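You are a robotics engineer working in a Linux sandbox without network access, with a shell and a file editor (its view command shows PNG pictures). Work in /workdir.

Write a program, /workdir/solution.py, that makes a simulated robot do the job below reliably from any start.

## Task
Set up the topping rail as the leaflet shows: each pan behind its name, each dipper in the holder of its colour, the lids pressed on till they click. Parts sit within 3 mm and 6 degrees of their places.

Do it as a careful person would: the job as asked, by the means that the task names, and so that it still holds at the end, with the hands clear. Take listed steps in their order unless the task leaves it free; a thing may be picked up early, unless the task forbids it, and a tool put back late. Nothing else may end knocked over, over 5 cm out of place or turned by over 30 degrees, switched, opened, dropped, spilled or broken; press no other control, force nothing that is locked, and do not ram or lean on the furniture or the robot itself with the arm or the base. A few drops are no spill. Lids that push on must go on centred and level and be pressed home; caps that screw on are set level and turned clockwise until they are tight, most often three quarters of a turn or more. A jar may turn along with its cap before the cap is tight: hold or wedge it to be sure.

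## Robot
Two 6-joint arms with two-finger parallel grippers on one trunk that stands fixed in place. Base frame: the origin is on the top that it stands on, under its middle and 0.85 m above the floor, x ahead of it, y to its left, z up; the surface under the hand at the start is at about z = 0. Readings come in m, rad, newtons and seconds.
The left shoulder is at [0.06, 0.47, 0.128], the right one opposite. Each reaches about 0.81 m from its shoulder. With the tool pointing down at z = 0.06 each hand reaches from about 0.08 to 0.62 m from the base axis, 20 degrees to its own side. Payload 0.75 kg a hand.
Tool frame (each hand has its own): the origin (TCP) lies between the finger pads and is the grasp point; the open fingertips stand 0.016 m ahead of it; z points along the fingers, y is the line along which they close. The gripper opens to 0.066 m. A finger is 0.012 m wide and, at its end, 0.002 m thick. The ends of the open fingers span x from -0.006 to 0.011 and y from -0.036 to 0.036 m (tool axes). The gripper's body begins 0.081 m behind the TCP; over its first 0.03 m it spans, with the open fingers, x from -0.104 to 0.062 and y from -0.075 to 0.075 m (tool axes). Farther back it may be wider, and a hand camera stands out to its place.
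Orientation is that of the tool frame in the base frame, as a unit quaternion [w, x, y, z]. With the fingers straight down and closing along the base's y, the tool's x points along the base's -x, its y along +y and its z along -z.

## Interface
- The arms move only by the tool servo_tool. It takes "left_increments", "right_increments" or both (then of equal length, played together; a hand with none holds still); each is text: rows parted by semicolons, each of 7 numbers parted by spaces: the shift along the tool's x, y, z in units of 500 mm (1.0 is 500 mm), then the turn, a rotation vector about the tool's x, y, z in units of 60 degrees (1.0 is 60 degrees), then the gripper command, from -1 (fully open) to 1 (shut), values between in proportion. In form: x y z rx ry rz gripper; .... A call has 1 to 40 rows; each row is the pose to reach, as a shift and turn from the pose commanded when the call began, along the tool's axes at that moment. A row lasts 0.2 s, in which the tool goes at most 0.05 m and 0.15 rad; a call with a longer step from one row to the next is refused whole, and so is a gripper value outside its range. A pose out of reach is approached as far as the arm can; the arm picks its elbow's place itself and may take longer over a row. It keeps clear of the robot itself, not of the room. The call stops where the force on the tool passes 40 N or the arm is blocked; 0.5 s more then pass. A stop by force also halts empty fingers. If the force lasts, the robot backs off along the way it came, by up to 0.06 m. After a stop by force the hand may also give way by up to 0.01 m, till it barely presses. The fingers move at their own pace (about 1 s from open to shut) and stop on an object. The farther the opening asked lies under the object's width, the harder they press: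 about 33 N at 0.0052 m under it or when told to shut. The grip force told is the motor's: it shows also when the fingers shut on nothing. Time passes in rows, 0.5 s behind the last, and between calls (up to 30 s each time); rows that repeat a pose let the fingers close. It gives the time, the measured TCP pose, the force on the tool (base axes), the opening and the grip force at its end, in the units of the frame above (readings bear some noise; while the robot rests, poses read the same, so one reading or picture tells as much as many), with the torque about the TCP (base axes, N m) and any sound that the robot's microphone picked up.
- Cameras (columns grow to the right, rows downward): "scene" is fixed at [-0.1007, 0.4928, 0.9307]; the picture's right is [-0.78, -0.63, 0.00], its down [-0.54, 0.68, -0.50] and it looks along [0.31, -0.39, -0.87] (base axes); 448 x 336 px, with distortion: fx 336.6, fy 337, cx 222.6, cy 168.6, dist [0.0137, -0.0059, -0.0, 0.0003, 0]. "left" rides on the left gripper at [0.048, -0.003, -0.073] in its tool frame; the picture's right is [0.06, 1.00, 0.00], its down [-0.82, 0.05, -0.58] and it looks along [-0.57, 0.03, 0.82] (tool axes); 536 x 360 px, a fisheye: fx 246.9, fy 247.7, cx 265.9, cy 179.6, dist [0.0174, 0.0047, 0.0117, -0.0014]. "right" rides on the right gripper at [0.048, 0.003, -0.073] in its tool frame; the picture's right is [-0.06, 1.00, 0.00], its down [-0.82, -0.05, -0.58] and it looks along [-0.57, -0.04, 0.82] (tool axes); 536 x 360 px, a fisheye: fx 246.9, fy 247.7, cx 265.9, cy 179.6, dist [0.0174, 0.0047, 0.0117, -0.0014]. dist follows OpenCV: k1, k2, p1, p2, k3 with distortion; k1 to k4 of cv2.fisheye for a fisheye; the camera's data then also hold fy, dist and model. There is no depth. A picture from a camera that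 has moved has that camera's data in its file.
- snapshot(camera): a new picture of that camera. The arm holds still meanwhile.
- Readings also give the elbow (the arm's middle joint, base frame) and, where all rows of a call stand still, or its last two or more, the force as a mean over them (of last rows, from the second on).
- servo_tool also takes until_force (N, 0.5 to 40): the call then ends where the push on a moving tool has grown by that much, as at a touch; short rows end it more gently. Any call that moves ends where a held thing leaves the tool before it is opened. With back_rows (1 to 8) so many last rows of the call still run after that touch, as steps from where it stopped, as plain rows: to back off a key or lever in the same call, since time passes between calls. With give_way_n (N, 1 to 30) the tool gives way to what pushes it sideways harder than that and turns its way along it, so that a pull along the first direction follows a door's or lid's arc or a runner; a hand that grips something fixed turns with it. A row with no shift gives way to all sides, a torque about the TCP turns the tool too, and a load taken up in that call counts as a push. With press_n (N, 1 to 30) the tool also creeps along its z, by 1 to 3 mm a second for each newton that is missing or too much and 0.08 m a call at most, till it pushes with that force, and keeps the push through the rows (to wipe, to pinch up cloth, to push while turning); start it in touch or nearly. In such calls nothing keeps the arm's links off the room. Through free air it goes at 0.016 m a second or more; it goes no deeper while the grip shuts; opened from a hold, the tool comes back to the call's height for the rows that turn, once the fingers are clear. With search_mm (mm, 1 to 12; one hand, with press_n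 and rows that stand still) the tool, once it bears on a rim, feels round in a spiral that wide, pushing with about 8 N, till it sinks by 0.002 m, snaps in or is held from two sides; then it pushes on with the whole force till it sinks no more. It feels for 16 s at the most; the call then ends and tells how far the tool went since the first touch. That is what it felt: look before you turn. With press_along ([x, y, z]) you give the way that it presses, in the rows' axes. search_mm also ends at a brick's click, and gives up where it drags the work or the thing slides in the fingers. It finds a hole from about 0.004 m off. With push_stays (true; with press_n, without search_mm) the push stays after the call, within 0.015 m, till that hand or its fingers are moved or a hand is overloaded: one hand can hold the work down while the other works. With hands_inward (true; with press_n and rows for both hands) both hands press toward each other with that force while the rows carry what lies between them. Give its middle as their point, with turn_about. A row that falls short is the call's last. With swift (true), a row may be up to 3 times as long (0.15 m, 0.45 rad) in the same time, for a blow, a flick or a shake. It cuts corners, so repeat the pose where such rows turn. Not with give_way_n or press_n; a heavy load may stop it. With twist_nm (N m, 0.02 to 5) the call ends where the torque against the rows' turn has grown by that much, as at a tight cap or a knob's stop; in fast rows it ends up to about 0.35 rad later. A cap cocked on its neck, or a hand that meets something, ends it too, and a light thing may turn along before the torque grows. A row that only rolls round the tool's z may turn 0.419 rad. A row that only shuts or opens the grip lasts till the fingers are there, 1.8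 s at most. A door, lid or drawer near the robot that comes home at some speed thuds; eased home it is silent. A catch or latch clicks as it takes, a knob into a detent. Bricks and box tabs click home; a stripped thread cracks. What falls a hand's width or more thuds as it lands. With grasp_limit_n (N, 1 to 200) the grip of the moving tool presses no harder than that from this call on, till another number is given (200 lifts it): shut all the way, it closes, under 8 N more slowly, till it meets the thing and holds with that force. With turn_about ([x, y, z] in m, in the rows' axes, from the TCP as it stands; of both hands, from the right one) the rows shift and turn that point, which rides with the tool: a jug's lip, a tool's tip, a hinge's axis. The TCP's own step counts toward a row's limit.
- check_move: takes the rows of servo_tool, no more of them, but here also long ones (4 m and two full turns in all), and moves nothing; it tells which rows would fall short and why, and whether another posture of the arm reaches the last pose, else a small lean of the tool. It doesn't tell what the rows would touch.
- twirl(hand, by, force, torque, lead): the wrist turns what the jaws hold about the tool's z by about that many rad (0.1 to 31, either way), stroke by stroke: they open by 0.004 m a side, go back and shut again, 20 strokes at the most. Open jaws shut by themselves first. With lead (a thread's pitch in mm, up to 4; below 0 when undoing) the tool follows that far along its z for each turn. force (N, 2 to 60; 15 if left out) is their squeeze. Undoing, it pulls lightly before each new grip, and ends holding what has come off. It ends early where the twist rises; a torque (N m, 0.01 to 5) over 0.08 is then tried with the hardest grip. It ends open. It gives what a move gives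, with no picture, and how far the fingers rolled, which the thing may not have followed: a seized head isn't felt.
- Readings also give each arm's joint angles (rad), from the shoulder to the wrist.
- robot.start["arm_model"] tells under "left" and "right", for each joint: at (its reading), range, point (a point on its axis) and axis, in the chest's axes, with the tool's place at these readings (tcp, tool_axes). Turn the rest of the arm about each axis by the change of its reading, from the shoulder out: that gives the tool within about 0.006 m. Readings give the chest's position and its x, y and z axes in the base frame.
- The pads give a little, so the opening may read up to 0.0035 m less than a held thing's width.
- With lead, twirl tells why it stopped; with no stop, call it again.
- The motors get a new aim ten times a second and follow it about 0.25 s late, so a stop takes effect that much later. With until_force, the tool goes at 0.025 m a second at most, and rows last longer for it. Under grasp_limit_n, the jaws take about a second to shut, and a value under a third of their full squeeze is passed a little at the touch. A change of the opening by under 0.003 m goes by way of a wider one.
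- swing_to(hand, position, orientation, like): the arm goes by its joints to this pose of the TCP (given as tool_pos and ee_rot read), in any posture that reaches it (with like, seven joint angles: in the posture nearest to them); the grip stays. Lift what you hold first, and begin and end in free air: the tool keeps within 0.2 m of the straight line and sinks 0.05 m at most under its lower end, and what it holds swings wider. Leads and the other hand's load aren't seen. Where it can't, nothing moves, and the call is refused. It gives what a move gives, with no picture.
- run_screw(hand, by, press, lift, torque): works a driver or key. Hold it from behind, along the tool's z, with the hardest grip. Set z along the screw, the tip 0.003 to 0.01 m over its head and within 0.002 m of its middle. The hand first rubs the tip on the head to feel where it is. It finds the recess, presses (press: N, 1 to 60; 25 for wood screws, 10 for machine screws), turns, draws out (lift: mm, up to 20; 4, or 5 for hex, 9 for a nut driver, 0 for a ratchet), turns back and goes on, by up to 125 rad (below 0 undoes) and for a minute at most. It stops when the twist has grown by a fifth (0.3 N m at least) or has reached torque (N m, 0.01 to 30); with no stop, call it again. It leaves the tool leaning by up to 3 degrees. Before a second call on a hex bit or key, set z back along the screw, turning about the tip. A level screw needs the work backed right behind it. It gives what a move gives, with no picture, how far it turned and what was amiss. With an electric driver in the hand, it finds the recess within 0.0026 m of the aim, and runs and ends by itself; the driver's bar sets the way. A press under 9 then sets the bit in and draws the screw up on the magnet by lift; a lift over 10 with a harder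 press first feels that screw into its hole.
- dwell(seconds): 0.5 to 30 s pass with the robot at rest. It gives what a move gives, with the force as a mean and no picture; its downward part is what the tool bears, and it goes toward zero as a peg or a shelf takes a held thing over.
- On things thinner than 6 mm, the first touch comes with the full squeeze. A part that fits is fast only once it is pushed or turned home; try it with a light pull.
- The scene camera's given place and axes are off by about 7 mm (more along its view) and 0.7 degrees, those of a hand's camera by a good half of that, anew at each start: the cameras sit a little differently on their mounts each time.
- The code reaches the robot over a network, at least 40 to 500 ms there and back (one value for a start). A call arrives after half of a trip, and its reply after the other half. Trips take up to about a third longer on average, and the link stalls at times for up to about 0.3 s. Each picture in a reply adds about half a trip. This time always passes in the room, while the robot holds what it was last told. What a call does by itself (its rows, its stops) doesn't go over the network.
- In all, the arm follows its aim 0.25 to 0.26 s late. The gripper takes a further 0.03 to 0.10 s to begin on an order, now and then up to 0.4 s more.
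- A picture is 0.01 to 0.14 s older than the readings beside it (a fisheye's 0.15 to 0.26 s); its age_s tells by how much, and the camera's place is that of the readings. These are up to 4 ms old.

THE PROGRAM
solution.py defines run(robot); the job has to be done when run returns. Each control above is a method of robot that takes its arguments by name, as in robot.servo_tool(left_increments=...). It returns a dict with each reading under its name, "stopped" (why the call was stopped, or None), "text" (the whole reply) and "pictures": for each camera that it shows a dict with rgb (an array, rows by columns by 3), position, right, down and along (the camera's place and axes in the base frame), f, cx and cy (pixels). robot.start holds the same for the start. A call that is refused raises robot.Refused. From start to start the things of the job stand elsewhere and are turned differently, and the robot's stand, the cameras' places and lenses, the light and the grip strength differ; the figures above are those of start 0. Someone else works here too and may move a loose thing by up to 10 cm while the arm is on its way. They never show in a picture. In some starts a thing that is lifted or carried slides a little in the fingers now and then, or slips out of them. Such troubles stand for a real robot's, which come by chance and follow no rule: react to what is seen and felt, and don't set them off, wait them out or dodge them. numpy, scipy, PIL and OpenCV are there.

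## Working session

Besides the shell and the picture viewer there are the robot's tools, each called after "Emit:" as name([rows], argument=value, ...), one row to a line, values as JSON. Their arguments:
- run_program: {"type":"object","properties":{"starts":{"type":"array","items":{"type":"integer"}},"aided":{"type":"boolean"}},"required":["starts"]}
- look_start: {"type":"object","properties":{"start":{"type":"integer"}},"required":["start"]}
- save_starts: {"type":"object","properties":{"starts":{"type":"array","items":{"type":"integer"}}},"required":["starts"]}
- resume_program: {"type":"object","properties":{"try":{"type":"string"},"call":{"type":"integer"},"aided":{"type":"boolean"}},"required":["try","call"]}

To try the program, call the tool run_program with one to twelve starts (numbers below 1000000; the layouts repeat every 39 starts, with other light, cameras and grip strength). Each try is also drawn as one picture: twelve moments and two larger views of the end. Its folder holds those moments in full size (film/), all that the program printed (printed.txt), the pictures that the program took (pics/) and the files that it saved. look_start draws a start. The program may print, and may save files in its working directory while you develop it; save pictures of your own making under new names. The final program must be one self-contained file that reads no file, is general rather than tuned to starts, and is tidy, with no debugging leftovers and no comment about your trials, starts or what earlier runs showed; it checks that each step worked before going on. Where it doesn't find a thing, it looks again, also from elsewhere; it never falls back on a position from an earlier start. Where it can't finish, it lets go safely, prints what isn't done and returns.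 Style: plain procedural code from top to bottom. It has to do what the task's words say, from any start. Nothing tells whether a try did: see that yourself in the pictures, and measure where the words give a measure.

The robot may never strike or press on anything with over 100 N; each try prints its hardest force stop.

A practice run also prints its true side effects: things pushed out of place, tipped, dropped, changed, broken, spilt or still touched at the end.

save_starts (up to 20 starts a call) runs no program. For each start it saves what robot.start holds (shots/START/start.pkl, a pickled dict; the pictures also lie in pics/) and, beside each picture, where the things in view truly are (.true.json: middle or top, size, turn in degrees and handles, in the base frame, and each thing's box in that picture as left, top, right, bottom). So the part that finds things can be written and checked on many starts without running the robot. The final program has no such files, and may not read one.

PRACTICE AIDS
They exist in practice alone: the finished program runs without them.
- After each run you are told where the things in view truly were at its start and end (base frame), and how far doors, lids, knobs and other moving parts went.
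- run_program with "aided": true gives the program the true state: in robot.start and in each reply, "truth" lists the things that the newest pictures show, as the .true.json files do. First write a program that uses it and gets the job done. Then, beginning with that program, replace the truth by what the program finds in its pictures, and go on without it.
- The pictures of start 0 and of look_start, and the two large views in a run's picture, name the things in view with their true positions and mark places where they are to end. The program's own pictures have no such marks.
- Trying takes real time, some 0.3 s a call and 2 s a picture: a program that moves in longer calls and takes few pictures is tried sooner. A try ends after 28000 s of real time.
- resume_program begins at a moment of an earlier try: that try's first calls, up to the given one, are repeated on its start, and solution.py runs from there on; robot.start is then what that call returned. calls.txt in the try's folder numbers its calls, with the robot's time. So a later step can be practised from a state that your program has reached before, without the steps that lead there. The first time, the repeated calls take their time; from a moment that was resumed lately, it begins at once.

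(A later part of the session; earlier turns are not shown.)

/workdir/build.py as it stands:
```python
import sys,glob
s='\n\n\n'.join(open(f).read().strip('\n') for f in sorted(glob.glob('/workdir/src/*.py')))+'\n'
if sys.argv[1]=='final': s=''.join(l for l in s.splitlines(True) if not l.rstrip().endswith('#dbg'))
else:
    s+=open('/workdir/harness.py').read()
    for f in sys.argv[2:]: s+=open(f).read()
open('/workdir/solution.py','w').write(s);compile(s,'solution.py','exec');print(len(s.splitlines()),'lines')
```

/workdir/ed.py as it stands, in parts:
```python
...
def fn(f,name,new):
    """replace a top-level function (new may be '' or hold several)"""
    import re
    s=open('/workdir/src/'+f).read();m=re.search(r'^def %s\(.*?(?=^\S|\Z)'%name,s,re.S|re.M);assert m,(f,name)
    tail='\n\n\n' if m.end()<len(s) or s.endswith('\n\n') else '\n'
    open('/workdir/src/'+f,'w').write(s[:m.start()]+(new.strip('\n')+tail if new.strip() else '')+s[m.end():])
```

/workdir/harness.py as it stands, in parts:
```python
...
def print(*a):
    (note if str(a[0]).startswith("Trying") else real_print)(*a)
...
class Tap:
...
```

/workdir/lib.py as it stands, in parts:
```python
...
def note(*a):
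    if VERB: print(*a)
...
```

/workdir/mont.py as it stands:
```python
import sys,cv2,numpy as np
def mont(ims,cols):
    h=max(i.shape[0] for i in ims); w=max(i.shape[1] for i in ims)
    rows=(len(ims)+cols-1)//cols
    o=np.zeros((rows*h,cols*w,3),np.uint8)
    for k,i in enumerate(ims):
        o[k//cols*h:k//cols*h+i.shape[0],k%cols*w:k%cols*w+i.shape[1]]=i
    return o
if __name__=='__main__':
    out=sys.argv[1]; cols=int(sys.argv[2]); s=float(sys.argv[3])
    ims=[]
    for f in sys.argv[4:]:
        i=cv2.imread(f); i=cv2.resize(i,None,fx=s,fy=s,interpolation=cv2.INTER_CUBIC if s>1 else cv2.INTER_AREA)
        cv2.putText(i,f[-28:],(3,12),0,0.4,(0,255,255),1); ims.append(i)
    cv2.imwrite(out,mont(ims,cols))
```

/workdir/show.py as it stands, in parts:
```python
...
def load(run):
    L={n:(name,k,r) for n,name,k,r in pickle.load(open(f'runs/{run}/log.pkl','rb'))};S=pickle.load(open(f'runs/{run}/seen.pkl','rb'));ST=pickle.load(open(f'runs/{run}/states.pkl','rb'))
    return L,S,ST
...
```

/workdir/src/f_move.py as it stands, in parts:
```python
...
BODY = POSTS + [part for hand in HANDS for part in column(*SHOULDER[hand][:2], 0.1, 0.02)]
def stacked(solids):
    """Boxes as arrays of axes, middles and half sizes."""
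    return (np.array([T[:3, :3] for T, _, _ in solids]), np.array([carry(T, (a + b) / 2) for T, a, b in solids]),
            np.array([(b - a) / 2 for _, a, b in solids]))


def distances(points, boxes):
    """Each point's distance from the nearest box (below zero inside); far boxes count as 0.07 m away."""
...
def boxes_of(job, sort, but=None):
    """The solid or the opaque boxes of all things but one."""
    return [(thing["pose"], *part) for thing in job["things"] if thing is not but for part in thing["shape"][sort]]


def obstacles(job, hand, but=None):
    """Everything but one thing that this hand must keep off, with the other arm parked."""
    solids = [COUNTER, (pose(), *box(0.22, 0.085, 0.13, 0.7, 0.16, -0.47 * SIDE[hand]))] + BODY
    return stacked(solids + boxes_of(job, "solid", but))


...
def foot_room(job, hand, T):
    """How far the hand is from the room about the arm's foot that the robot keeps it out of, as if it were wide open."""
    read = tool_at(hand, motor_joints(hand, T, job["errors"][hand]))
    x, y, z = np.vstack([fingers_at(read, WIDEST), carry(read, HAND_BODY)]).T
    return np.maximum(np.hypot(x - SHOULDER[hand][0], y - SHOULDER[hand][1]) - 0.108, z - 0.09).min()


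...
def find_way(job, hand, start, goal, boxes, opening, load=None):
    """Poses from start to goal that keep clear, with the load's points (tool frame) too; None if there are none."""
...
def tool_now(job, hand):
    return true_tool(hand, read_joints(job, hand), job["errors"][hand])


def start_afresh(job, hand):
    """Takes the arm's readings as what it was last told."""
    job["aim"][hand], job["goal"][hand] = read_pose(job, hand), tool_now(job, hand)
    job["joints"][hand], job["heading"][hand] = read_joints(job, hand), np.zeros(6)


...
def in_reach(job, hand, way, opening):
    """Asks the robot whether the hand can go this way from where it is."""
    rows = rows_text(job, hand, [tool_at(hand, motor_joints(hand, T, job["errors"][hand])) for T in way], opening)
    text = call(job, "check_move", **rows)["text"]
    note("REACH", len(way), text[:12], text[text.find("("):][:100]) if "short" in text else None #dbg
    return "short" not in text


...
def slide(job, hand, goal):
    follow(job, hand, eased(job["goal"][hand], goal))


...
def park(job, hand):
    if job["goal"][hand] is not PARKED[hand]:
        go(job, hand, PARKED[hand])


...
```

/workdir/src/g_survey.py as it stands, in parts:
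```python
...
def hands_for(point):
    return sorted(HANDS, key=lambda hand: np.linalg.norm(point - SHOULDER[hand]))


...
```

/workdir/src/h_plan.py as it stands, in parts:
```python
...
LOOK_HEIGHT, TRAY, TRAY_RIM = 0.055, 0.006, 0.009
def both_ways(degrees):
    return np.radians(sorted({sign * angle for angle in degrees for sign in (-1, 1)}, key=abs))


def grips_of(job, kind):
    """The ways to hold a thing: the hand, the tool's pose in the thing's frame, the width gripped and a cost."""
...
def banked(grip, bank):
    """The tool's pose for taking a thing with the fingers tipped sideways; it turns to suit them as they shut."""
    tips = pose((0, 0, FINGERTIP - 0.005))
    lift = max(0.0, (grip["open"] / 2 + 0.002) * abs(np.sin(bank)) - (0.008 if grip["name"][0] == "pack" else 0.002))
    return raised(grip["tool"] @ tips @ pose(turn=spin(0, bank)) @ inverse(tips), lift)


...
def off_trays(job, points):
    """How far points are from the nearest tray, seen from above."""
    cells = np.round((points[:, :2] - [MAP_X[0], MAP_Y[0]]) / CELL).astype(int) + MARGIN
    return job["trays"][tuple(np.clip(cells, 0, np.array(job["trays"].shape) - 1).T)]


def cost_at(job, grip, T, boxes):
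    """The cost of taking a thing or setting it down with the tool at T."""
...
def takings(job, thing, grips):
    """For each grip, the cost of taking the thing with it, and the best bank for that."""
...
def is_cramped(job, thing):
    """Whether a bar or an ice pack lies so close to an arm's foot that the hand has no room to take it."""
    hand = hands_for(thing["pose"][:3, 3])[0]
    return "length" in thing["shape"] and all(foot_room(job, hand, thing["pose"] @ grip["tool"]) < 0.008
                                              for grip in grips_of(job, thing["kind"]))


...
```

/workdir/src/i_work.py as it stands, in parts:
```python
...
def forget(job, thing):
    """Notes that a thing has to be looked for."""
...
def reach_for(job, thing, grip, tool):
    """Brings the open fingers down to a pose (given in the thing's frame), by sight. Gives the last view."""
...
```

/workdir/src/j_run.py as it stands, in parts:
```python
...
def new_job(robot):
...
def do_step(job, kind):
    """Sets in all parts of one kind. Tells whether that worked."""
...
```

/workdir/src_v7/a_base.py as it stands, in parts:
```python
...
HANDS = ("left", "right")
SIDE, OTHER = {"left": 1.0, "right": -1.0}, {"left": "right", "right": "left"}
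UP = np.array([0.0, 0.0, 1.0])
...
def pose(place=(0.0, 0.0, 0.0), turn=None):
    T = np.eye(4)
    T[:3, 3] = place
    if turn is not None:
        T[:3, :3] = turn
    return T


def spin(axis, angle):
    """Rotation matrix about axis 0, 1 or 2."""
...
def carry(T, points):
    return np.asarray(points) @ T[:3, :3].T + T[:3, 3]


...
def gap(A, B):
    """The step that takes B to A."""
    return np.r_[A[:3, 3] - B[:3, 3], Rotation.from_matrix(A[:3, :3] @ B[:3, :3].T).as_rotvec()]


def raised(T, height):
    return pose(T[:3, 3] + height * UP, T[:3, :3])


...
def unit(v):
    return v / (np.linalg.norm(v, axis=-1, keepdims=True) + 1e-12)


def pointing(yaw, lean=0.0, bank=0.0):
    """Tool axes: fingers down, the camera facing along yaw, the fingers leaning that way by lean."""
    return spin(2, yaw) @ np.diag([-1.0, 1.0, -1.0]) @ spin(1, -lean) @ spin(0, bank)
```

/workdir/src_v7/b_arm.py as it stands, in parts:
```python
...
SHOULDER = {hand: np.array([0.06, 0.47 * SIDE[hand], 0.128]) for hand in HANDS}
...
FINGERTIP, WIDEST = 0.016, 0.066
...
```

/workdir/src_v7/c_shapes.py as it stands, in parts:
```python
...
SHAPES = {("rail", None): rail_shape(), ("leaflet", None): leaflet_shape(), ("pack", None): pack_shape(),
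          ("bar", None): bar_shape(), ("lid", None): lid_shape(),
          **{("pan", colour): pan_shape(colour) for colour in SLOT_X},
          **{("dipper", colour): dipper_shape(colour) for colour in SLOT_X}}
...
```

```bash
cd /workdir; cat src/f_move.py; cat ed.py
```

```text
# ---------------------------------------------------------------- room for the hand

HAND_BODY = np.vstack([shell(*box(*size)) for size in (
    (0.032, 0.076, -0.108, -0.078, 0.002), (0.028, 0.03, -0.15, -0.11, -0.01),
    (0.032, 0.024, -0.135, -0.083, -0.073), (0.014, 0.012, -0.097, -0.069, 0.048))])
PARKED = {hand: pose((0.27, 0.47 * SIDE[hand], 0.27), pointing(0)) for hand in HANDS}
COUNTER = (pose(), *box(2, 2, -1, 0))


def column(x, y, radius, top):
    return [(flat(x, y, 0, yaw), *box(radius, 0.414 * radius, 0, top)) for yaw in np.arange(4) * np.pi / 4]


# The robot's own mast and posts, and with them the flat plates that the posts stand on.
POSTS = (column(0, 0, 0.046, 0.06) + [(pose(), *box(0.14, 0.03, 0, 1.0, -0.112))]
         + [part for hand in HANDS for part in column(*SHOULDER[hand][:2], 0.06, 0.15)])
BODY = POSTS + [part for hand in HANDS for part in column(*SHOULDER[hand][:2], 0.1, 0.02)]


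def stacked(solids):
    """Boxes as arrays of axes, middles and half sizes."""
    return (np.array([T[:3, :3] for T, _, _ in solids]), np.array([carry(T, (a + b) / 2) for T, a, b in solids]),
            np.array([(b - a) / 2 for _, a, b in solids]))


def distances(points, boxes):
    """Each point's distance from the nearest box (below zero inside); far boxes count as 0.07 m away."""
    axes, middles, halves = boxes
    low, high = points.min(0), points.max(0)
    reach = (np.abs(axes) @ halves[..., None])[..., 0] + (high - low) / 2 + 0.07
    near = (np.abs(middles - (low + high) / 2) < reach).all(1)
    beyond = np.abs((points - middles[near, None]) @ axes[near]) - halves[near, None]
    return (np.linalg.norm(np.maximum(beyond, 0), axis=2) + np.minimum(beyond.max(2), 0)).min(0, initial=0.07)


def boxes_of(job, sort, but=None):
    """The solid or the opaque boxes of all things but one."""
    return [(thing["pose"], *part) for thing in job["things"] if thing is not but for part in thing["shape"][sort]]


def obstacles(job, hand, but=None):
    """Everything but one thing that this hand must keep off, with the other arm parked."""
    solids = [COUNTER, (pose(), *box(0.22, 0.085, 0.13, 0.7, 0.16, -0.47 * SIDE[hand]))] + BODY
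    return stacked(solids + boxes_of(job, "solid", but))


def fingers_at(T, opening):
    return carry(T, np.vstack([finger_points(opening, side) for side in (-1, 1)]))


def finger_room(T, opening, boxes):
    return distances(fingers_at(T, opening), boxes).min()


def foot_room(job, hand, T):
    """How far the hand is from the room about the arm's foot that the robot keeps it out of, as if it were wide open."""
    read = tool_at(hand, motor_joints(hand, T, job["errors"][hand]))
    x, y, z = np.vstack([fingers_at(read, WIDEST), carry(read, HAND_BODY)]).T
    return np.maximum(np.hypot(x - SHOULDER[hand][0], y - SHOULDER[hand][1]) - 0.108, z - 0.09).min()


def arm_room(job, hand, T, boxes):
    """Clearance of the hand's body, the wrist and the forearm."""
    elbow = elbow_and_tool(hand, motor_joints(hand, T, job["errors"][hand]))[0]
    wrist = carry(T, [0, 0, -WRIST_TO_TCP])
    links = np.vstack([carry(T, [0, 0, -0.17]), np.linspace(wrist, elbow, 9)[:7]])
    return min(distances(carry(T, HAND_BODY), boxes).min(), distances(links, boxes).min() - 0.033)


def strain(job, hand, T, spare=0.0):
    """How awkward a pose is for the arm: 0 when easy, infinite when the joints haven't so much to spare."""
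    joints = motor_joints(hand, T, job["errors"][hand])
    to_limits = np.minimum(joints - JOINT_LOW, JOINT_HIGH - joints).min()
    slack = min(to_limits - 0.03, (joints[2] - 0.4) / 2, joints[4] - 0.2)
    return np.inf if slack < spare else 4 * max(0.0, 1 - joints[2]) ** 2 + max(0.0, 0.7 - joints[4])


# ---------------------------------------------------------------- ways

def polar(job, hand, T):
    """A pose as bearing and distance from the shoulder, height, roll (the wrist's way round) and lean."""
    x, y = T[:2, 3] - SHOULDER[hand][:2]
    M, bearing = T[:3, :3] @ pointing(0), np.arctan2(y, x)
    wrist = SIDE[hand] * motor_joints(hand, T, job["errors"][hand])[5]
    roll = wrist + (yaw_of(M) - bearing - wrist + np.pi) % (2 * np.pi) - np.pi
    return np.r_[bearing, np.hypot(x, y), T[2, 3], roll, Rotation.from_matrix(spin(2, -yaw_of(M)) @ M).as_rotvec()[:2]]


def from_polar(hand, p):
    place = np.r_[SHOULDER[hand][:2] + p[1] * np.array([np.cos(p[0]), np.sin(p[0])]), p[2]]
    return pose(place, spin(2, p[0] + p[3]) @ Rotation.from_rotvec([p[4], p[5], 0]).as_matrix() @ pointing(0))


def way_through(hand, stops, stride=0.03):
    way = []
    for a, b in zip(stops, stops[1:]):
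        d = b - a
        rows = max(np.linalg.norm([d[0] * max(a[1], b[1]), d[1], d[2]]) / stride,
                   np.linalg.norm([d[0] + d[3], d[4], d[5]]) / 0.125, abs(d[3]) / 0.15)
        way += [from_polar(hand, p) for p in np.linspace(a, b, int(np.ceil(rows)) + 1)[1:]]
    return way or [from_polar(hand, stops[-1])]


def detours(ends, hang):
    """Stops to try between two polar poses: straight up and over, then none, then others drawn at random."""
    for height, radius in product((0.108, 0.135, 0.16, 0.19), (1.0, 0.5, 0.44)):
        yield [np.r_[p[0], min(p[1], radius), max(p[2], height + hang), p[3:]] for p in ends]
    yield []
    random = np.random.default_rng(0)
    for _ in range(300):
        height, radius, stops = random.uniform(0.1, 0.2) + hang, random.uniform(0.35, 0.7), []
        for p in ends:
            aside = p + random.normal(0, 1, 6) * [0.03, 0.015, 0, 0.05, 0.05, 0.05]
            aside[2] += random.uniform(0, 0.8) * max(0.0, height - p[2])
            stops.append([aside, np.r_[aside[0], min(aside[1], radius), max(p[2], height), aside[3:]]])
        yield stops[0] + stops[1][::-1]


def find_way(job, hand, start, goal, boxes, opening, load=None):
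    """Poses from start to goal that keep clear, with the load's points (tool frame) too; None if there are none."""
    def room(T):
        gaps = [arm_room(job, hand, T, boxes), finger_room(T, opening, boxes)]
        return min(gaps if load is None else gaps + [distances(carry(T, load), boxes).min()])

    def safety(T):
        wanted = min(0.018, *(there + 0.2 * np.linalg.norm(T[:3, 3] - end[:3, 3]) for end, there in rooms))
        return (room(T) - touching) / (wanted - touching) if strain(job, hand, T) < np.inf else 0.0

    rooms = [(T, room(T)) for T in (start, goal)]
    touching = min(0.0, *(there - 0.002 for _, there in rooms))
    ends = [polar(job, hand, T) for T in (start, goal)]
    hang = FINGERTIP + 0.025
    if load is not None:
        hang = max(FINGERTIP, *(T[2, 3] - carry(T, load)[:, 2].min() for T in (start, goal)))
    best, best_way = 0.3, None
    for stops in detours(ends, hang):
        way, least = way_through(hand, ends[:1] + stops + ends[1:]), 0.9
        for T in way:
            least = min(least, safety(T))
            if least <= best:
                break
        if least > best:
            best, best_way = least, way
        if best == 0.9:
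            break
    note("way", hand, len(stops), best) if best < 0.9 else None #dbg
    return best_way


# ---------------------------------------------------------------- moving
# The joints sag and stick. So each is aimed beyond its goal: by its sag, by its friction in the direction in which
# it last went (its heading), and by a trim that is learnt anew at each place of work.

LOADS = {"pack": 0.7, "bar": 0.4, "pan": 1.0, "lid": 0.2, "dipper": 0.25}
HOP, LEAST_HOP = 0.024, np.array([6, 22, 20, 9, 15, 8]) * 1e-3
EASING = (1, 1, 0.7, 0.45, 0.26, 0.12, 0.035, 0, 0)


class Trouble(Exception):
    """A step that didn't work."""


def call(job, control, **arguments):
    try:
        reply = getattr(job["robot"], control)(**arguments)
    except job["robot"].Refused as refusal:
        raise Trouble(f"the robot refused: {refusal}") from None
    job["reading"].update(reply)
    job["heard"] += str(reply.get("heard", ""))
    note("heard", job["robot"].count, reply["heard"]) if "heard" in reply else None #dbg
    return reply


def read_pose(job, hand):
    w, x, y, z = job["reading"][hand + "_ee_rot"]
    return pose(job["reading"][hand + "_tool_pos"], Rotation.from_quat([x, y, z, w]).as_matrix())


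def read_joints(job, hand):
    return joints_at(hand, nudged(read_pose(job, hand), job["offset"][hand]))


def read_opening(job, hand):
    return job["reading"][hand + "_grip_width"]


def tool_now(job, hand):
    return true_tool(hand, read_joints(job, hand), job["errors"][hand])


def start_afresh(job, hand):
    """Takes the arm's readings as what it was last told."""
    job["aim"][hand], job["goal"][hand] = read_pose(job, hand), tool_now(job, hand)
    job["joints"][hand], job["heading"][hand] = read_joints(job, hand), np.zeros(6)


def rows_text(job, hand, poses, opening):
    """The rows for servo_tool or check_move; their turns run on smoothly, also past half a turn."""
    grip, rows, last = np.clip(1 - 2 * opening / WIDEST, -1, 1), [], np.zeros(3)
    for T in poses:
        shift, turn = gap(inverse(job["aim"][hand]) @ T, pose()).reshape(2, 3)
        last = min((turn, turn - 2 * np.pi * unit(turn)), key=lambda other: np.linalg.norm(other - last))
        rows.append(" ".join(f"{v:.5f}" for v in (*shift / 0.5, *np.degrees(last) / 60, grip)))
    return {hand + "_increments": ";".join(rows)}


def in_reach(job, hand, way, opening):
    """Asks the robot whether the hand can go this way from where it is."""
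    rows = rows_text(job, hand, [tool_at(hand, motor_joints(hand, T, job["errors"][hand])) for T in way], opening)
    text = call(job, "check_move", **rows)["text"]
    note("REACH", len(way), text[:12], text[text.find("("):][:100]) if "short" in text else None #dbg
    return "short" not in text


def play(job, hand, aims):
    """Sends the motors through these poses."""
    rows, last = [], job["aim"][hand]
    for aim in aims:
        step = gap(aim, last)
        count = int(max(np.linalg.norm(step[:3]) / 0.048, np.linalg.norm(step[3:]) / 0.145)) + 1
        rows += [nudged(last, step * (k + 1) / count) for k in range(count)]
        last = aim
    for first in range(0, len(rows), 20):
        reply = call(job, "servo_tool", **rows_text(job, hand, rows[first:first + 20], job["opening"][hand]))
        job["aim"][hand] = rows[first:first + 20][-1]
        if reply["stopped"] or "out of reach" in reply["text"]:
            note("STOP", job["robot"].count, hand, reply["stopped"], [line for line in reply["text"].splitlines() if "out of reach" in line]) #dbg
            start_afresh(job, hand)
            raise Trouble(f"the {hand} arm was stopped: {reply['stopped'] or 'out of reach'}")


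def lead(job, hand, joints):
    load = LOADS[job["held"][hand]["kind"]] if job["held"][hand] else 0.0
    reach = np.linalg.norm((carry(tool_at(hand, joints), [0, 0, -0.12]) - SHOULDER[hand])[:2])
    sag = np.array([0, 0.01 - (0.035 + 0.018 * load) * reach, -0.002 - 0.008 * load, 0, 0, 0])
    friction = np.array([0.003, 0.004 + 0.014 * reach + 0.003 * load, 0.006 + 0.002 * load, 0.003, 0.004, 0.004])
    return sag + job["heading"][hand] * friction + job["trim"][hand]


def drive(job, hand, rows, goal):
    """Takes the joints through these rows of angles, which end with the tool at goal."""
    aims = []
    for joints in rows:
        job["heading"][hand] = np.clip(job["heading"][hand] + (joints - job["joints"][hand]) / 0.0015, -1, 1)
        job["joints"][hand] = joints
        aims.append(tool_at(hand, joints + lead(job, hand, joints)))
    job["goal"][hand] = goal
    play(job, hand, aims)


def follow(job, hand, way):
    drive(job, hand, [motor_joints(hand, T, job["errors"][hand]) for T in way], way[-1])


def size_of(step):
    return max(np.linalg.norm(step[:3]), 0.12 * np.linalg.norm(step[3:]))


def eased(start, goal):
    """Poses on the straight line to goal, ever closer together."""
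    step = gap(start, goal)
    count = int(np.sqrt(size_of(step) / 0.00045)) + 1
    return [nudged(goal, step * (k / count) ** 2) for k in range(count - 1, 0, -1)] + [goal, goal]


def slide(job, hand, goal):
    follow(job, hand, eased(job["goal"][hand], goal))


def miss_of(T, goal):
    """How far a pose is from goal, with less regard to its height."""
    step = gap(goal, T)
    return max(np.linalg.norm(step[:2]), 0.25 * abs(step[2]), 0.07 * np.linalg.norm(step[3:]))


def settle(job, hand, goal, within, tries=4):
    """Comes down onto goal, each time from the same side and with a better trim, until the tool is there."""
    joints, above = (motor_joints(hand, T, job["errors"][hand]) for T in (goal, raised(goal, HOP)))
    hop = job["side"][hand] * np.maximum(job["side"][hand] * (above - joints), LEAST_HOP)
    for attempt in range(tries):
        step = gap(job["goal"][hand], raised(goal, HOP))
        count = int(size_of(step) / 0.017)
        way = [nudged(raised(goal, HOP), step * k / (count + 1)) for k in range(count, 0, -1)]
        rows = [motor_joints(hand, T, job["errors"][hand]) for T in way]
        drive(job, hand, rows + [joints + share * hop for share in EASING], goal)
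        note("  settle", job["robot"].count, gap(goal, tool_now(job, hand)) * 1e3, (joints - read_joints(job, hand)) * 1e3) #dbg
        correction = np.clip(joints - read_joints(job, hand), -0.015, 0.015)
        if job["reading"][hand + "_force"][2] > 11 and gap(tool_now(job, hand), goal)[2] > 0.0035:
            raise Trouble(f"the {hand} hand bears on something")
        if miss_of(tool_now(job, hand), goal) < within:
            return
        job["trim"][hand] = np.clip(job["trim"][hand] + (0.6 if attempt else 0.9) * correction, -0.03, 0.03)
    if miss_of(tool_now(job, hand), goal) > 0.004:
        raise Trouble(f"the {hand} hand doesn't get to its goal")


def set_opening(job, hand, opening):
    job["opening"][hand] = opening
    play(job, hand, [job["aim"][hand]] * 2)


def park(job, hand):
    if job["goal"][hand] is not PARKED[hand]:
        go(job, hand, PARKED[hand])


def go(job, hand, goal):
    """Takes a hand to a pose round whatever is in the way, after parking the other one."""
    if goal is not PARKED[hand]:
        park(job, OTHER[hand])
    held = job["held"][hand]
    load = carry(held["in_hand"], held["shape"]["hull"]) if held else None
    way = find_way(job, hand, job["goal"][hand], goal, obstacles(job, hand, held), read_opening(job, hand), load)
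    if way is None:
        raise Trouble(f"no free way for the {hand} hand")
    joints, above = (motor_joints(hand, T, job["errors"][hand]) for T in (goal, raised(goal, 0.001)))
    job["side"][hand], job["trim"][hand] = np.where(above < joints, -1, 1), np.zeros(6)
    last = gap(([job["goal"][hand]] + way)[-2], goal)
    follow(job, hand, way[:-1] + [nudged(goal, share * last) for share in (0.4, 0.12)] + [goal, goal])
    note("  went", job["robot"].count, gap(goal, tool_now(job, hand)) * 1e3) if held else None #dbg


def rise(job, hand, height):
    """Lifts the hand straight up by height, or as far as it easily gets."""
    lifts = [raised(job["goal"][hand], share * height) for share in (1, 0.8, 0.6, 0.4, 0.2)]
    slide(job, hand, next((T for T in lifts if strain(job, hand, T, 0.02) < np.inf), job["goal"][hand]))


def look(job, hand):
    picture = call(job, "snapshot", camera=hand)["pictures"][hand]
    view = make_view(picture, hand, read_opening(job, hand), job["errors"][hand])
    offset = gap(tool_at(hand, view["joints"]), read_pose(job, hand))
    job["offset"][hand] = 0.7 * job["offset"][hand] + 0.3 * offset
    view["call"] = job["robot"].count #dbg
    return view
def sub(f,a,b):
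    s=open('/workdir/src/'+f).read();assert s.count(a)==1,(f,s.count(a),a);open('/workdir/src/'+f,'w').write(s.replace(a,b))
def fn(f,name,new):
    """replace a top-level function (new may be '' or hold several)"""
    import re
    s=open('/workdir/src/'+f).read();m=re.search(r'^def %s\(.*?(?=^\S|\Z)'%name,s,re.S|re.M);assert m,(f,name)
    tail='\n\n\n' if m.end()<len(s) or s.endswith('\n\n') else '\n'
    open('/workdir/src/'+f,'w').write(s[:m.start()]+(new.strip('\n')+tail if new.strip() else '')+s[m.end():])
```

```bash
cd /workdir; sed -n 1,202p src/c_shapes.py | grep -n -i -E "bar|pack|length" ; cat runs/033_start223/notes.txt | tail -40; cat harness.py | head -120
```

```text
77:PACK_X, PAN_SEAT, LID_SEAT = 0.0626, 0.0355, 0.0465
125:def pack_shape():
128:            "solid": [body, cap], "length": np.array([1, 0, 0]),
134:def bar_shape():
142:            "opaque": [box(0.0064, 0.0564, 0.0006, 0.0134)], "solid": [body], "length": np.array([0, 1, 0]),
193:SHAPES = {("rail", None): rail_shape(), ("leaflet", None): leaflet_shape(), ("pack", None): pack_shape(),
194:          ("bar", None): bar_shape(), ("lid", None): lid_shape(),
locate bar 301 0.81 [ -0.1  -0.2   0.2   0.1  -0.5 -19. ] [  66.7 -344.6    2. ]
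  settle 302 [ -4.4  -3.1   1.9 -11.2  14.2  -4.8] [ 9.4 -6.3 -2.2 20.2 16.2  3.1]
  settle 303 [-1.5  0.1  0.9  3.6  7.2 -3.7] [ 0.3 -5.3 -0.5  7.4  0.6 -0. ]
  settle 304 [-0.9 -0.6 -0.4  1.4  1.9  2.4] [ 4.5 -2.1  2.9  2.1 -2.6  0.9]
  settle 305 [ 0.1  0.3  0.8 -2.4 -3.2 -2.9] [ 1.2  1.5 -4.  -2.   5.5  5.3]
locate bar 306 0.78 [ -0.3  -0.5  -0.1   0.7   0.1 -18.6] [  66.5 -344.8    1.7]
  down [-0.   0.2  0.2 -0.5 -1.2 -1.3]
locate bar 308 0.78 [-0.5 -0.1  0.1 -1.7 -0.1 10.1] [  65.9 -344.9    1.8]
pressed [ 0.3 -0.1 -1.3  1.9  0.1  5.8] [1.6, -0.2, 12.5]
moved [ 0.6 -6.6 -1.8  1.4 -0.1  2.9] [-0.1, -10.7, 12.8] [([0.234, -0.007, 0.078], -20.0), ([0.065, -0.339, 0.008], -95.0)]
moved [  0.6 -14.7  -1.5   1.3  -0.3   1.1] [-0.2, -12.6, 18.1] [([0.234, -0.007, 0.078], -20.0), ([0.065, -0.332, 0.008], -95.0)]
moved [  0.7 -22.7  -1.7  -0.    0.8   0.2] [0.5, -10.2, 10.2] [([0.234, -0.007, 0.078], -20.0), ([0.065, -0.324, 0.008], -95.0)]
after [0.065, -0.324, 0.007] -95.0
try 0.030461741978670857 [  0. -10.] 0.018320438962437013
locate bar 320 0.80 [  1.1   0.4   0.3   0.6  -1.4 -16.8] [  66.1 -323.6    1.3]
  settle 321 [-3.9 -2.9  1.7 -6.7 14.9 -5.2] [ 5.2 -9.5  1.4 18.8 12.6  0.1]
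  settle 322 [-1.3  0.  -0.2 -1.5  3.6 -4. ] [ 2.2  2.1 -0.4  5.3 -0.9  3.3]
  settle 323 [ 0.2  0.1 -0.  -0.1 -0.3  0.6] [-0.6  0.5 -0.3 -0.5 -0.  -0.9]
locate bar 324 0.71 [  0.8   0.1   0.3   1.1  -2.  -17.4] [  65.8 -323.9    1.3]
  down [-0.1 -0.7 -0.1  0.4 -1.2  0.3]
locate bar 326 0.74 [ 0.1  0.2 -0.  -0.4  0.4 11.9] [  65.9 -323.7    1.3]
pressed [-0.4 -2.2 -4.3 -8.5 -1.   6.4] [0.4, -4.7, 33.1]
STOP 328 right stopped in row 3 (right hand): the force on the tool passed its limit at 40 N (the readings are from after the stop); the commanded pose is now the measured one []
Traceback (most recent call last):
  File "solution.py", line 2176, in run
    slide(job, hand, nudged(T, np.array([0, 0.008 * (k + 1), 0, 0, 0, 0])))
    ~~~~~^^^^^^^^^^^^^^^^^^^^^^^^^^^^^^^^^^^^^^^^^^^^^^^^^^^^^^^^^^^^^^^^^^
  File "solution.py", line 879, in slide
    follow(job, hand, eased(job["goal"][hand], goal))
    ~~~~~~^^^^^^^^^^^^^^^^^^^^^^^^^^^^^^^^^^^^^^^^^^^
  File "solution.py", line 864, in follow
    drive(job, hand, [motor_joints(hand, T, job["errors"][hand]) for T in way], way[-1])
    ~~~~~^^^^^^^^^^^^^^^^^^^^^^^^^^^^^^^^^^^^^^^^^^^^^^^^^^^^^^^^^^^^^^^^^^^^^^^^^^^^^^^
  File "solution.py", line 860, in drive
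    play(job, hand, aims)
    ~~~~^^^^^^^^^^^^^^^^^
  File "solution.py", line 841, in play
    raise Trouble(f"the {hand} arm was stopped: {reply['stopped'] or 'out of reach'}")
<run_path>.Trouble: the right arm was stopped: stopped in row 3 (right hand): the force on the tool passed its limit at 40 N (the readings are from after the stop); the commanded pose is now the measured one



# ================= development harness
import pickle, time, traceback, os
np.set_printoptions(precision=1, suppress=True, linewidth=220)
NOTES, SEENLOG = [], []
def note(*a):
    NOTES.append(" ".join(str(x) for x in a))
    open("notes.txt", "a").write(NOTES[-1] + "\n")
real_print = print
def print(*a):
    (note if str(a[0]).startswith("Trying") else real_print)(*a)
def seen(view, thing, T):
    SEENLOG.append((view["call"], view["camera"], (thing["kind"], thing["colour"]), T))
def checkpoint(job, tag, extra=None):
    STATES[job["robot"].count] = (tag, pickle.dumps(({k: (v if k != "reading" else {a: b for a, b in v.items() if a != "pictures"}) for k, v in job.items() if k not in ("robot", "trays")}, extra)))
    if "trays" in job: STATES["trays"] = np.packbits(job["trays"] == 0), job["trays"].shape
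STATES, WALL = {}, {}
class Tap:
    def __init__(s, robot, count=0):
        s.r, s.start, s.Refused, s.count, s.log = robot, robot.start, robot.Refused, count, []
        s.keep("start", {}, robot.start)
    def keep(s, name, k, r):
        r = dict(r); r["pictures"] = {c: {a: b for a, b in p.items() if a != "rgb"} for c, p in r.get("pictures", {}).items()}
        s.log.append((s.count, name, k, r))
    def __getattr__(s, name):
        def f(**k):
            t = time.time(); r = getattr(s.r, name)(**k); WALL[name] = WALL.get(name, 0) + time.time() - t; s.count += 1; s.keep(name, k, r)
            return {a: b for a, b in r.items() if a != "truth"}
        return f
real_run = run
def run(robot):
    tap = Tap(robot, RESUME[1] if RESUME else 0); t0 = time.process_time()
    try:
        if RESUME:
            S = pickle.load(open("/workdir/runs/%s/states.pkl" % RESUME[0], "rb"))
            job, extra = pickle.loads(S[RESUME[1]][1]); job["robot"] = tap; job.setdefault("in_vain", [])
            job["trays"] = CELL * cv2.distanceTransform(1 - np.unpackbits(S["trays"][0])[:np.prod(S["trays"][1])].reshape(S["trays"][1]), cv2.DIST_L2, 5)
            for h in HANDS:
                if np.allclose(job["goal"][h], PARKED[h]): job["goal"][h] = PARKED[h]
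            for t in job["things"]: t["shape"] = SHAPES[t["kind"], t["colour"]]
            resumed(job, extra)
        else:
            real_run(tap)
    except Exception:
        note(traceback.format_exc()); print(traceback.format_exc()[-300:])
    finally:
        note("calls", tap.count, "cpu %.0f" % (time.process_time() - t0), "MB", __import__("resource").getrusage(0).ru_maxrss >> 10, {k: round(v) for k, v in WALL.items()})
        open("notes.txt", "w").write("\n".join(NOTES) + "\n")
        pickle.dump(tap.log, open("log.pkl", "wb")); pickle.dump(SEENLOG, open("seen.pkl", "wb")); pickle.dump(STATES, open("states.pkl", "wb"))
RESUME = None
```

```bash
cd /workdir; sed -n 120,146p src/c_shapes.py; cat plantest.py; cat lint.py; grep -n "def hands_for" -A6 src/*.py; grep -n "def is_on_rail" -A8 src/*.py
```

```text
    return {"edges": np.vstack([line(a, b, 0.008) for a, b in zip(corners, corners[1:])]), "opaque": steps[2::2],
            "solid": steps, "marks": [("edge", line(corners[1], corners[2], 0.012), 0.6), ("paper", sheet, 0.6),
                                      ("paper", beside, -0.5)]}


def pack_shape():
    body, cap = box(0.0545, 0.0268, 0, 0.022), box(0.003, 0.006, 0.005, 0.017, 0.057)
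    return {"edges": box_edges(*body, 0.004, outline_only=1), "opaque": [box(0.052, 0.024, 0.002, 0.02)],
            "solid": [body, cap], "length": np.array([1, 0, 0]),
            "marks": [("edge", rounded_frame(0.054, 0.026, 0.004, 0.019, 0.008), 0.3),
                      ("blue", patch(0.049, 0.022, 0.019, count=(7, 4)), 0.8),
                      ("blue", rounded_frame(0.066, 0.039, 0.01, 0.019, 0.02), -0.5)]}


def bar_shape():
    body = box(0.007, 0.057, 0, 0.014)
    sides = [np.vstack([line([x, -0.057, z], [x, 0.057, z], 0.008) for x in (-0.007, 0.007)]) for z in (0, 0.012)]
    ends = np.vstack([line([-0.006, y, 0.012], [0.006, y, 0.012]) for y in (-0.057, 0.057)])
    beyond = np.vstack([line([x, s * 0.065, 0.012], [x, s * 0.085, 0.012], 0.007)
                        for x in (-0.007, 0.007) for s in (-1, 1)])
    middle = patch(0.002, 0.05, 0.012, count=(2, 6))
    return {"edges": bevelled_edges(*body, 0.0008, (0.0016, 0.005, 0.004)),
            "opaque": [box(0.0064, 0.0564, 0.0006, 0.0134)], "solid": [body], "length": np.array([0, 1, 0]),
            "marks": [("edge", sides[0], 0.4), ("edge", sides[1], 0.8), ("edge", ends, 0.3), ("edge", beyond, -0.5),
                      ("green", middle, -0.5), ("blue", middle, -0.5)]}


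from lib import *
import json,lib
lib.VERB=False
WAYS=[]
lib.note=lambda *a:WAYS.append('%.2f'%a[3]) if a[0]=='way' else None
lib.forget=lambda *a:None
lib.in_reach=lambda *a:True
lib.park=lambda job,h:job['goal'].__setitem__(h,PARKED[h])
def layout(n):
    things=[];trays=np.zeros((len(MAP_X)+2*MARGIN,len(MAP_Y)+2*MARGIN),bool)
    X,Y=np.meshgrid(MAP_X,MAP_Y,indexing='ij')
    for f in glob.glob(f'shots/{n}/pics/*.true.json'):
        for t in json.load(open(f))['things']:
            k=key_of(t)
            if 'topping tray' in t['name']:
                P=carry(inverse(flat(*t['centre'],np.radians(t['yaw']))),np.stack([X,Y,0*X],-1))
                trays[MARGIN:-MARGIN,MARGIN:-MARGIN]|=(abs(P[...,0])<.135)&(abs(P[...,1])<.155)
            if k is None: continue
            T=truth_pose(t)
            if k[0]=='dipper': k=('dipper',list(SLOT_X)[(n+sum(o['kind']=='dipper' for o in things))%3])
            if all(np.linalg.norm(T[:2,3]-o['pose'][:2,3])>.005 for o in things): things.append(new_thing(*k,T))
    job={'errors':{h:np.zeros(17) for h in HANDS},'things':things,'held':{h:None for h in HANDS},'trays':CELL*cv2.distanceTransform(np.uint8(~trays),cv2.DIST_L2,5),'in_vain':[],'failures':{},'lost':[],'goal':dict(PARKED)}
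    job['rail']=[t for t in things if t['kind']=='rail'][0]
    if not any(t['kind']=='leaflet' for t in things):
        x=max([.53]+[carry(t['pose'],t['shape']['hull'])[:,0].max()+.03 for t in things if -.15<t['pose'][1,3]<.28])
        things.append(new_thing('leaflet',None,flat(x,.07,0,-np.pi/2)))
    return job
def play_through(job):
    out=[]
    for kind in PLACES:
        todo=[t for t in job['things'] if t['kind']==kind];places=[{'colour':c,'pose':T} for c,T in PLACES[kind]]
        s=kind+':'
        for _ in range(7):
            if not todo: break
            try: t,g,bank,place,T=plan_move(job,todo,places)
            except Trouble as e: s+=' FAIL';break
            h=g['hand'];boxes=obstacles(job,h,t)
            if place: T=job['rail']['pose']@T;b=waiting_pose(job,kind,release_pose(kind,T,g['tool'],g["loose"],boxes))
            else: b=raised(T@g['tool'],LOOK_HEIGHT)
            job['goal'][h]=b;t['pose']=T
            w3=find_way(job,h,b,PARKED[h],obstacles(job,h),g["loose"])
            s+=' %s%d'%(h[0],round(np.degrees(np.arccos(-g['tool'][2,2]))))+('b%d'%round(np.degrees(bank)) if bank else '')+(' NOWAY' if w3 is None else '')
            if place: todo=[o for o in todo if o is not t];places=[p for p in places if p is not place]
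            else: s+='>(%d,%d)'%(T[0,3]*100,T[1,3]*100)
        out.append(s+(' LOOP' if todo and 'FAIL' not in s else ''))
    return ' | '.join(out)
if __name__=='__main__':
  for n in eval(sys.argv[1]):
    job=layout(n);t0=time.time();print(n,play_through(job),'%.0fs'%(time.time()-t0),len(job['failures']),WAYS[:4],flush=True);WAYS.clear()
import ast,builtins,re,symtable
s=open('solution.py').read();t=ast.parse(s)
names=[n for n in ast.walk(t) if isinstance(n,ast.Name)]
top=symtable.symtable(s,'s','exec');defined={x.get_name() for x in top.get_symbols() if x.is_assigned() or x.is_imported()}
def walk(tb):
    for x in tb.get_symbols():
        if x.is_global() and x.is_referenced() and x.get_name() not in defined and not hasattr(builtins,x.get_name()): print('UNDEFINED',x.get_name(),tb.get_name())
    for c in tb.get_children(): walk(c)
walk(top)
for d in sorted(defined):
    if not any(n.id==d and isinstance(n.ctx,ast.Load) for n in names): print('unused global',d)
for f in ast.walk(t):
    if isinstance(f,ast.FunctionDef):
        ns=[n for n in ast.walk(f) if isinstance(n,ast.Name)];ld={n.id for n in ns if isinstance(n.ctx,ast.Load)}
        for v in {n.id for n in ns if isinstance(n.ctx,ast.Store)}|{a.arg for a in f.args.args}:
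            if v not in ld and v!='_': print('unused',v,'in',f.name)
for i,l in enumerate(s.splitlines(),1):
    if len(l)>120 or l!=l.rstrip(): print('line',i,len(l))
print('4 blanks',len(re.findall('\n\n\n\n',s)),'dbg',len(re.findall('dbg|note\(|seen\(|checkpoint|open\(',s)))
src/g_survey.py:254:def hands_for(point):
src/g_survey.py-255-    return sorted(HANDS, key=lambda hand: np.linalg.norm(point - SHOULDER[hand]))
src/g_survey.py-256-
src/g_survey.py-257-
src/g_survey.py-258-def look_at(job, hand, point, count, distances_away):
src/g_survey.py-259-    return list(tour(job, hand, viewpoints(job, hand, point, count, distances_away)))
src/g_survey.py-260-
src/g_survey.py:296:def is_on_rail(job, thing):
src/g_survey.py-297-    x, y = on_rail(job, thing["pose"])[:2, 3]
src/g_survey.py-298-    return abs(x) < 0.14 and abs(y) < 0.088 and not any(thing is held for held in job["held"].values())
src/g_survey.py-299-
src/g_survey.py-300-
src/g_survey.py-301-def move_rail(job, T):
src/g_survey.py-302-    for thing, seat in [(thing, on_rail(job, thing["pose"])) for thing in job["things"] if is_on_rail(job, thing)]:
src/g_survey.py-303-        thing["pose"] = T if thing is job["rail"] else T @ seat
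```

```bash
cd /workdir; cat > /tmp/e.py <<'EOF'
from ed import *
fn('h_plan.py','pulls','''
def pulls(job, thing):
    """Ways to press the fingertips on a thing and slide it away from the arm's foot: cost, grip and shift."""
    known, shape, hand = thing["pose"], thing["shape"], hands_for(thing["pose"][:3, 3])[0]
    boxes, others = {hand: obstacles(job, hand, thing)}, stacked(BODY + boxes_of(job, "solid", thing))
    away, shifts = unit((known[:3, 3] - SHOULDER[hand]) * [1, 1, 0]), []
    for swing in both_ways((0, 15, 30, 45)):
        shift = 0.04 * spin(2, swing) @ away
        swept = np.vstack([carry(known, shape["hull"]) + share * shift for share in (0.5, 1)])
        room = min(distances(swept, others).min(), off_trays(job, swept).min() + 0.003)
        shifts.append((abs(swing) + 100 * max(0.0, 0.015 - room), shift))
    cost, shift = min(shifts, key=lambda entry: entry[0])
    for along, yaw, lean in product((0, -0.035, 0.035), np.radians(range(0, 360, 15)), both_ways((0, 10, 20, 30))):
        point = along * shape["length"] + (shape["solid"][0][1] + 0.006 * abs(np.sin(lean))) * UP
        grip = {"hand": hand, "tool": pose(point, pointing(yaw, lean)) @ pose((-0.0025, 0, -FINGERTIP)), "open": 0.004}
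        poses = (known @ grip["tool"], pose(shift) @ known @ grip["tool"])
        yield cost + lean ** 2 + 5 * abs(along) + sum(cost_at(job, grip, T, boxes) for T in poses), grip, shift
''')
fn('h_plan.py','plan_pull','''
def plan_pull(job, thing):
    """The best pull that is within the arm's reach, as its grip and shift; None if there is none."""
    for cost, grip, shift in sorted(pulls(job, thing), key=lambda pull: pull[0])[:20]:
        hand, low = grip["hand"], thing["pose"] @ grip["tool"]
        start = raised(low, LOOK_HEIGHT)
        park(job, OTHER[hand])
        there = cost < np.inf and find_way(job, hand, job["goal"][hand], start, obstacles(job, hand), WIDEST)
        note("pull", cost, foot_room(job, hand, low) * 1e3, low[:3, 3] * 1e3, low[:3, 2], shift * 1e3, bool(there)) #dbg
        if there and in_reach(job, hand, there[::1 + len(there) // 30] + [start, raised(low, -0.006)], grip["open"]):
            return grip, shift
    return None
''')
fn('i_work.py','pull_clear','''
def pull_clear(job, thing, grip, shift):
    """Slides a thing over the counter, with a light push of the fingertips. It then has to be looked for again."""
    hand = grip["hand"]
    reach_for(job, thing, grip, raised(grip["tool"], 0.004))
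    T = raised(thing["pose"] @ grip["tool"], -0.0015)
    forget(job, thing)
    for share in (0, 0, 0, 0.2, 0.4, 0.6, 0.8, 1):
        slide(job, hand, pose(share * shift) @ T)
        note("  pulled", share, gap(job["goal"][hand], tool_now(job, hand)) * 1e3, job["reading"][hand + "_force"]) #dbg
        T = raised(T, np.clip((job["reading"][hand + "_force"][2] - 13) / 9000, -0.001, 0.001))
    slide(job, hand, tool_now(job, hand))
    slide(job, hand, raised(job["goal"][hand], LOOK_HEIGHT))
''')
EOF
python /tmp/e.py 2>&1 || PYTHONPATH=/workdir python /tmp/e.py
cat > exp9.py <<'EOF'

def run(robot):
    tap = Tap(robot, 296)
    job = new_job(tap); job.update({k: v for k, v in pickle.load(open("/workdir/j223.pkl", "rb")).items()})
    for t in job["things"]: t["shape"] = SHAPES[t["kind"], t["colour"]]
    for h in HANDS: start_afresh(job, h)
    hand = "right"
    bar = [t for t in job["things"] if t["kind"] == "bar"][1]
    first = [t for t in job["things"] if t["kind"] == "bar"][0]
    for t, p in zip([t for t in job["things"] if t["kind"] == "pack"], job["places"][:2]):
        t["pose"] = job["rail"]["pose"] @ p["pose"]; t["place"] = p; t["seat"] = p["pose"]; p["done"] = True
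    note([(p["kind"], (job["rail"]["pose"] @ p["pose"])[:3, 3] * 1e3) for p in job["places"][2:4]])
    p = min(job["places"][2:4], key=lambda p: np.linalg.norm((job["rail"]["pose"] @ p["pose"])[:2, 3] - [0.234, -0.007]))
    first["pose"] = job["rail"]["pose"] @ p["pose"]; first["place"] = p; first["seat"] = p["pose"]; p["done"] = True
    try:
        note("done", do_step(job, "bar"))
    except Exception:
        note(traceback.format_exc())
    pickle.dump(tap.log, open("log.pkl", "wb"))
EOF
cat lib.py | head -30; python - <<'EOF'
import pickle
j=pickle.load(open('/workdir/j223.pkl','rb'));print(j.keys())
EOF
```

```text
import pickle,glob,time,sys
import kin,data,ba
from mont import mont
for f in sorted(glob.glob('src/*.py')): exec(compile(open(f).read(),f,'exec'))
np.set_printoptions(precision=2,suppress=True,linewidth=200)
def key_of(t):
    n=t['name']
    if 'pitcher' in n or not any(k in n for k in ('rail','pan','ice pack','support bar','dipper')): return None
    if 'leaflet' in n: return ('leaflet',None)
    if 'lid' in n: return ('lid',None)
    if 'pan' in n: return ('pan',{'t':'black','m':'yellow','r':'red'}[n[0]])
    return ({'topping rail':'rail','ice pack':'pack','support bar':'bar','dipper':'dipper'}[n],None)
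def truth_pose(t):
    T=flat(t['centre'][0],t['centre'][1],t['foot_top_z'][0],np.radians(t['yaw']));return T@pose({'pack':(-.003,0,0),'dipper':(0,-.002,0),'leaflet':(0,-.0965,0)}.get(key_of(t)[0],(0,0,0)))
def truths(V):
    O=[]
    for v in V:
        for t in v['truth'] or []:
            if key_of(t) and all(np.linalg.norm(truth_pose(t)[:3,3]-o[1][:3,3])>.005 for o in O): O.append((key_of(t),truth_pose(t)))
    return O
def draw(view,items,scale=2,others=()):
    im=cv2.resize(np.uint8((view['rgb'][...,::-1]/255.)**.7*255),None,fx=scale,fy=scale,interpolation=cv2.INTER_CUBIC)
    for (shape,T),c in zip(items,[(0,255,0),(0,0,255),(255,255,0),(255,0,255)]*9):
        for a in visible_edges(view,shape,T,list(others))[1]: cv2.circle(im,tuple(np.int32(np.round((a+.5)*scale-.5))),1,c,-1)
    return im
def note(*a):
    if VERB: print(*a)
VERB=True
dict_keys(['heard', 'random', 'things', 'lost', 'in_vain', 'rail', 'failures', 'unchecked', 'disturbed', 'held', 'opening', 'errors', 'places', 'offset', 'trim', 'side', 'heading', 'joints', 'aim', 'goal', 'trays'])
```

```bash
cd /workdir; export OMP_NUM_THREADS=1 OPENBLAS_NUM_THREADS=1; cat > y16.py <<'EOF'
from lib import *
job=pickle.load(open('j223.pkl','rb'))
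for t in job["things"]: t["shape"] = SHAPES[t["kind"], t["colour"]]
bar=[t for t in job['things'] if t['kind']=='bar'][1]
print(bar['pose'][:3,3], is_cramped(job,bar))
t0=time.time();P=sorted(pulls(job,bar),key=lambda p:p[0]);print(time.time()-t0)
for c,g,s in P[:8]: print('%.2f'%c,g['tool'][:3,3]*1e3,g['tool'][:3,2],s*1e3,foot_room(job,'right',bar['pose']@g['tool']))
for t in job['things']: print(t['kind'],t['colour'],t['pose'][:3,3]*1e3)
for sh in (0.025,0.03,0.035,0.04):
    b=dict(bar,pose=pose(P[0][2]*sh/0.04)@bar['pose']);job2=dict(job,things=[b if t is bar else t for t in job['things']])
    gs=list(grips_of(job2,'bar'));tk,bk=takings(job2,b,gs);k=np.argsort(tk+[g['cost'] for g in gs])[:3]
    print(sh,is_cramped(job2,b),[(round(tk[i],2),round(gs[i]['cost'],2),round(foot_room(job2,gs[i]['hand'],b['pose']@banked(gs[i],bk[i])),3)) for i in k])
EOF
python y16.py; python build.py dev exp9.py
```

```text
[ 0.07 -0.34  0.  ] True
2.593656063079834
0.91 [ 7.82  0.   30.23] [-0.34  0.   -0.94] [-26.72  29.77   0.  ] 0.012524860579540956
0.99 [ 5.06 36.36 30.36] [-0.17 -0.04 -0.98] [-26.72  29.77   0.  ] 0.012161847767430525
1.06 [10.17  0.   29.61] [-0.5   0.   -0.87] [-26.72  29.77   0.  ] 0.013105061294427595
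1.08 [ 7.56 37.02 30.23] [-0.33 -0.09 -0.94] [-26.72  29.77   0.  ] 0.01742292711965611
1.23 [ 9.82 37.63 29.61] [-0.48 -0.13 -0.87] [-26.72  29.77   0.  ] 0.01801323623818278
1.52 [ 8.8  40.08 29.61] [-0.43 -0.25 -0.87] [-26.72  29.77   0.  ] 0.01087388502889064
1.55 [ 6.77 38.91 30.23] [-0.3  -0.17 -0.94] [-26.72  29.77   0.  ] 0.010146754656990248
1.85 [10.17 35.   29.61] [-0.5   0.   -0.87] [-26.72  29.77   0.  ] 0.009525319225001647
rail None [264.98 -46.79   0.  ]
leaflet None [508.36 -49.38   3.76]
pan black [397.58 197.4    6.84]
pan yellow [229.75 320.96   6.9 ]
pan red [384.87 325.95   6.78]
pack None [265.8  226.3    8.19]
pack None [ 36.84 198.62   1.32]
lid None [ 377.4  -474.84    7.88]
lid None [ 368.86 -353.11    7.33]
lid None [ 238.44 -478.23    7.51]
dipper black [ 217.95 -310.12    5.87]
dipper yellow [ 279.93 -304.78    6.71]
dipper red [ 156.64 -314.26    6.17]
bar None [ 212.03 -369.75    4.64]
bar None [  66.77 -344.33    1.82]
0.025 True [(np.float64(1.23), np.float64(1.26), np.float64(0.012)), (np.float64(0.74), np.float64(1.81), np.float64(0.011)), (np.float64(1.11), np.float64(1.48), np.float64(0.011))]
0.03 False [(np.float64(0.81), np.float64(1.26), np.float64(0.013)), (np.float64(0.44), np.float64(1.81), np.float64(0.016)), (np.float64(0.8), np.float64(1.48), np.float64(0.011))]
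0.035 False [(np.float64(0.43), np.float64(1.1), np.float64(0.013)), (np.float64(0.79), np.float64(0.77), np.float64(0.012)), (np.float64(0.48), np.float64(1.26), np.float64(0.013))]
0.04 False [(np.float64(0.47), np.float64(0.77), np.float64(0.012)), (np.float64(0.54), np.float64(0.77), np.float64(0.012)), (np.float64(0.95), np.float64(0.44), np.float64(0.011))]
2177 lines
```

Emit:
resume_program(try="028_start223", call=296, aided=true)

```text
start 223: the program ran to its end; ended at 893 s after 93 calls; force stops 0; side effects: none; picture: runs/034_start223/film.png
truly, at the start (base frame, m): topping rail middle [0.266, -0.049, 0.043], turned -21.0 degrees; tapioca pan middle [0.399, 0.196, 0.033], turned -82.0 degrees; dipper middle [0.219, -0.312, 0.064], turned -87.0 degrees; mango jelly pan middle [0.231, 0.32, 0.033], turned -86.0 degrees; dipper middle [0.281, -0.308, 0.064], turned -87.0 degrees; red bean pan middle [0.387, 0.325, 0.033], turned -83.0 degrees; dipper middle [0.157, -0.316, 0.064], turned -87.0 degrees; ice pack middle [0.266, 0.225, 0.017], turned -176.0 degrees; support bar middle [0.211, -0.37, 0.013], turned -87.0 degrees; ice pack middle [0.036, 0.2, 0.011], turned 122.0 degrees; support bar middle [0.066, -0.345, 0.007], turned -95.0 degrees; pan lid middle [0.368, -0.356, 0.02], turned -87.0 degrees; pan lid middle [0.376, -0.478, 0.02], turned -87.0 degrees; pan lid middle [0.237, -0.48, 0.02], turned 41.0 degrees; left topping tray middle [0.313, 0.258, 0.005], turned -84.0 degrees; topping rail leaflet middle [0.605, -0.058, 0.133], turned -93.0 degrees
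truly, at the end (base frame, m): topping rail middle [0.266, -0.049, 0.043], turned -21.0 degrees; tapioca pan middle [0.399, 0.196, 0.033], turned -82.0 degrees; dipper middle [0.219, -0.312, 0.064], turned -87.0 degrees; mango jelly pan middle [0.231, 0.32, 0.033], turned -86.0 degrees; dipper middle [0.281, -0.308, 0.064], turned -87.0 degrees; red bean pan middle [0.387, 0.325, 0.033], turned -83.0 degrees; dipper middle [0.157, -0.316, 0.064], turned -87.0 degrees; ice pack middle [0.218, -0.002, 0.017], turned -21.0 degrees; support bar middle [0.234, -0.007, 0.078], turned -20.0 degrees; ice pack middle [0.337, -0.045, 0.017], turned -20.0 degrees; support bar middle [0.318, -0.039, 0.078], turned -21.0 degrees; pan lid middle [0.368, -0.356, 0.02], turned -87.0 degrees; pan lid middle [0.376, -0.478, 0.02], turned -87.0 degrees; pan lid middle [0.237, -0.48, 0.02], turned 41.0 degrees; topping rail leaflet middle [0.605, -0.058, 0.133], turned -93.0 degrees; water pitcher lid middle [0.566, 0.488, 0.288], turned -111.0 degrees
truly, parts that move: middle bench drawer slides from 0 (shut) to 340 (open) mm: 0 at the start, 0 to 0 on the way, 0 at the end
```

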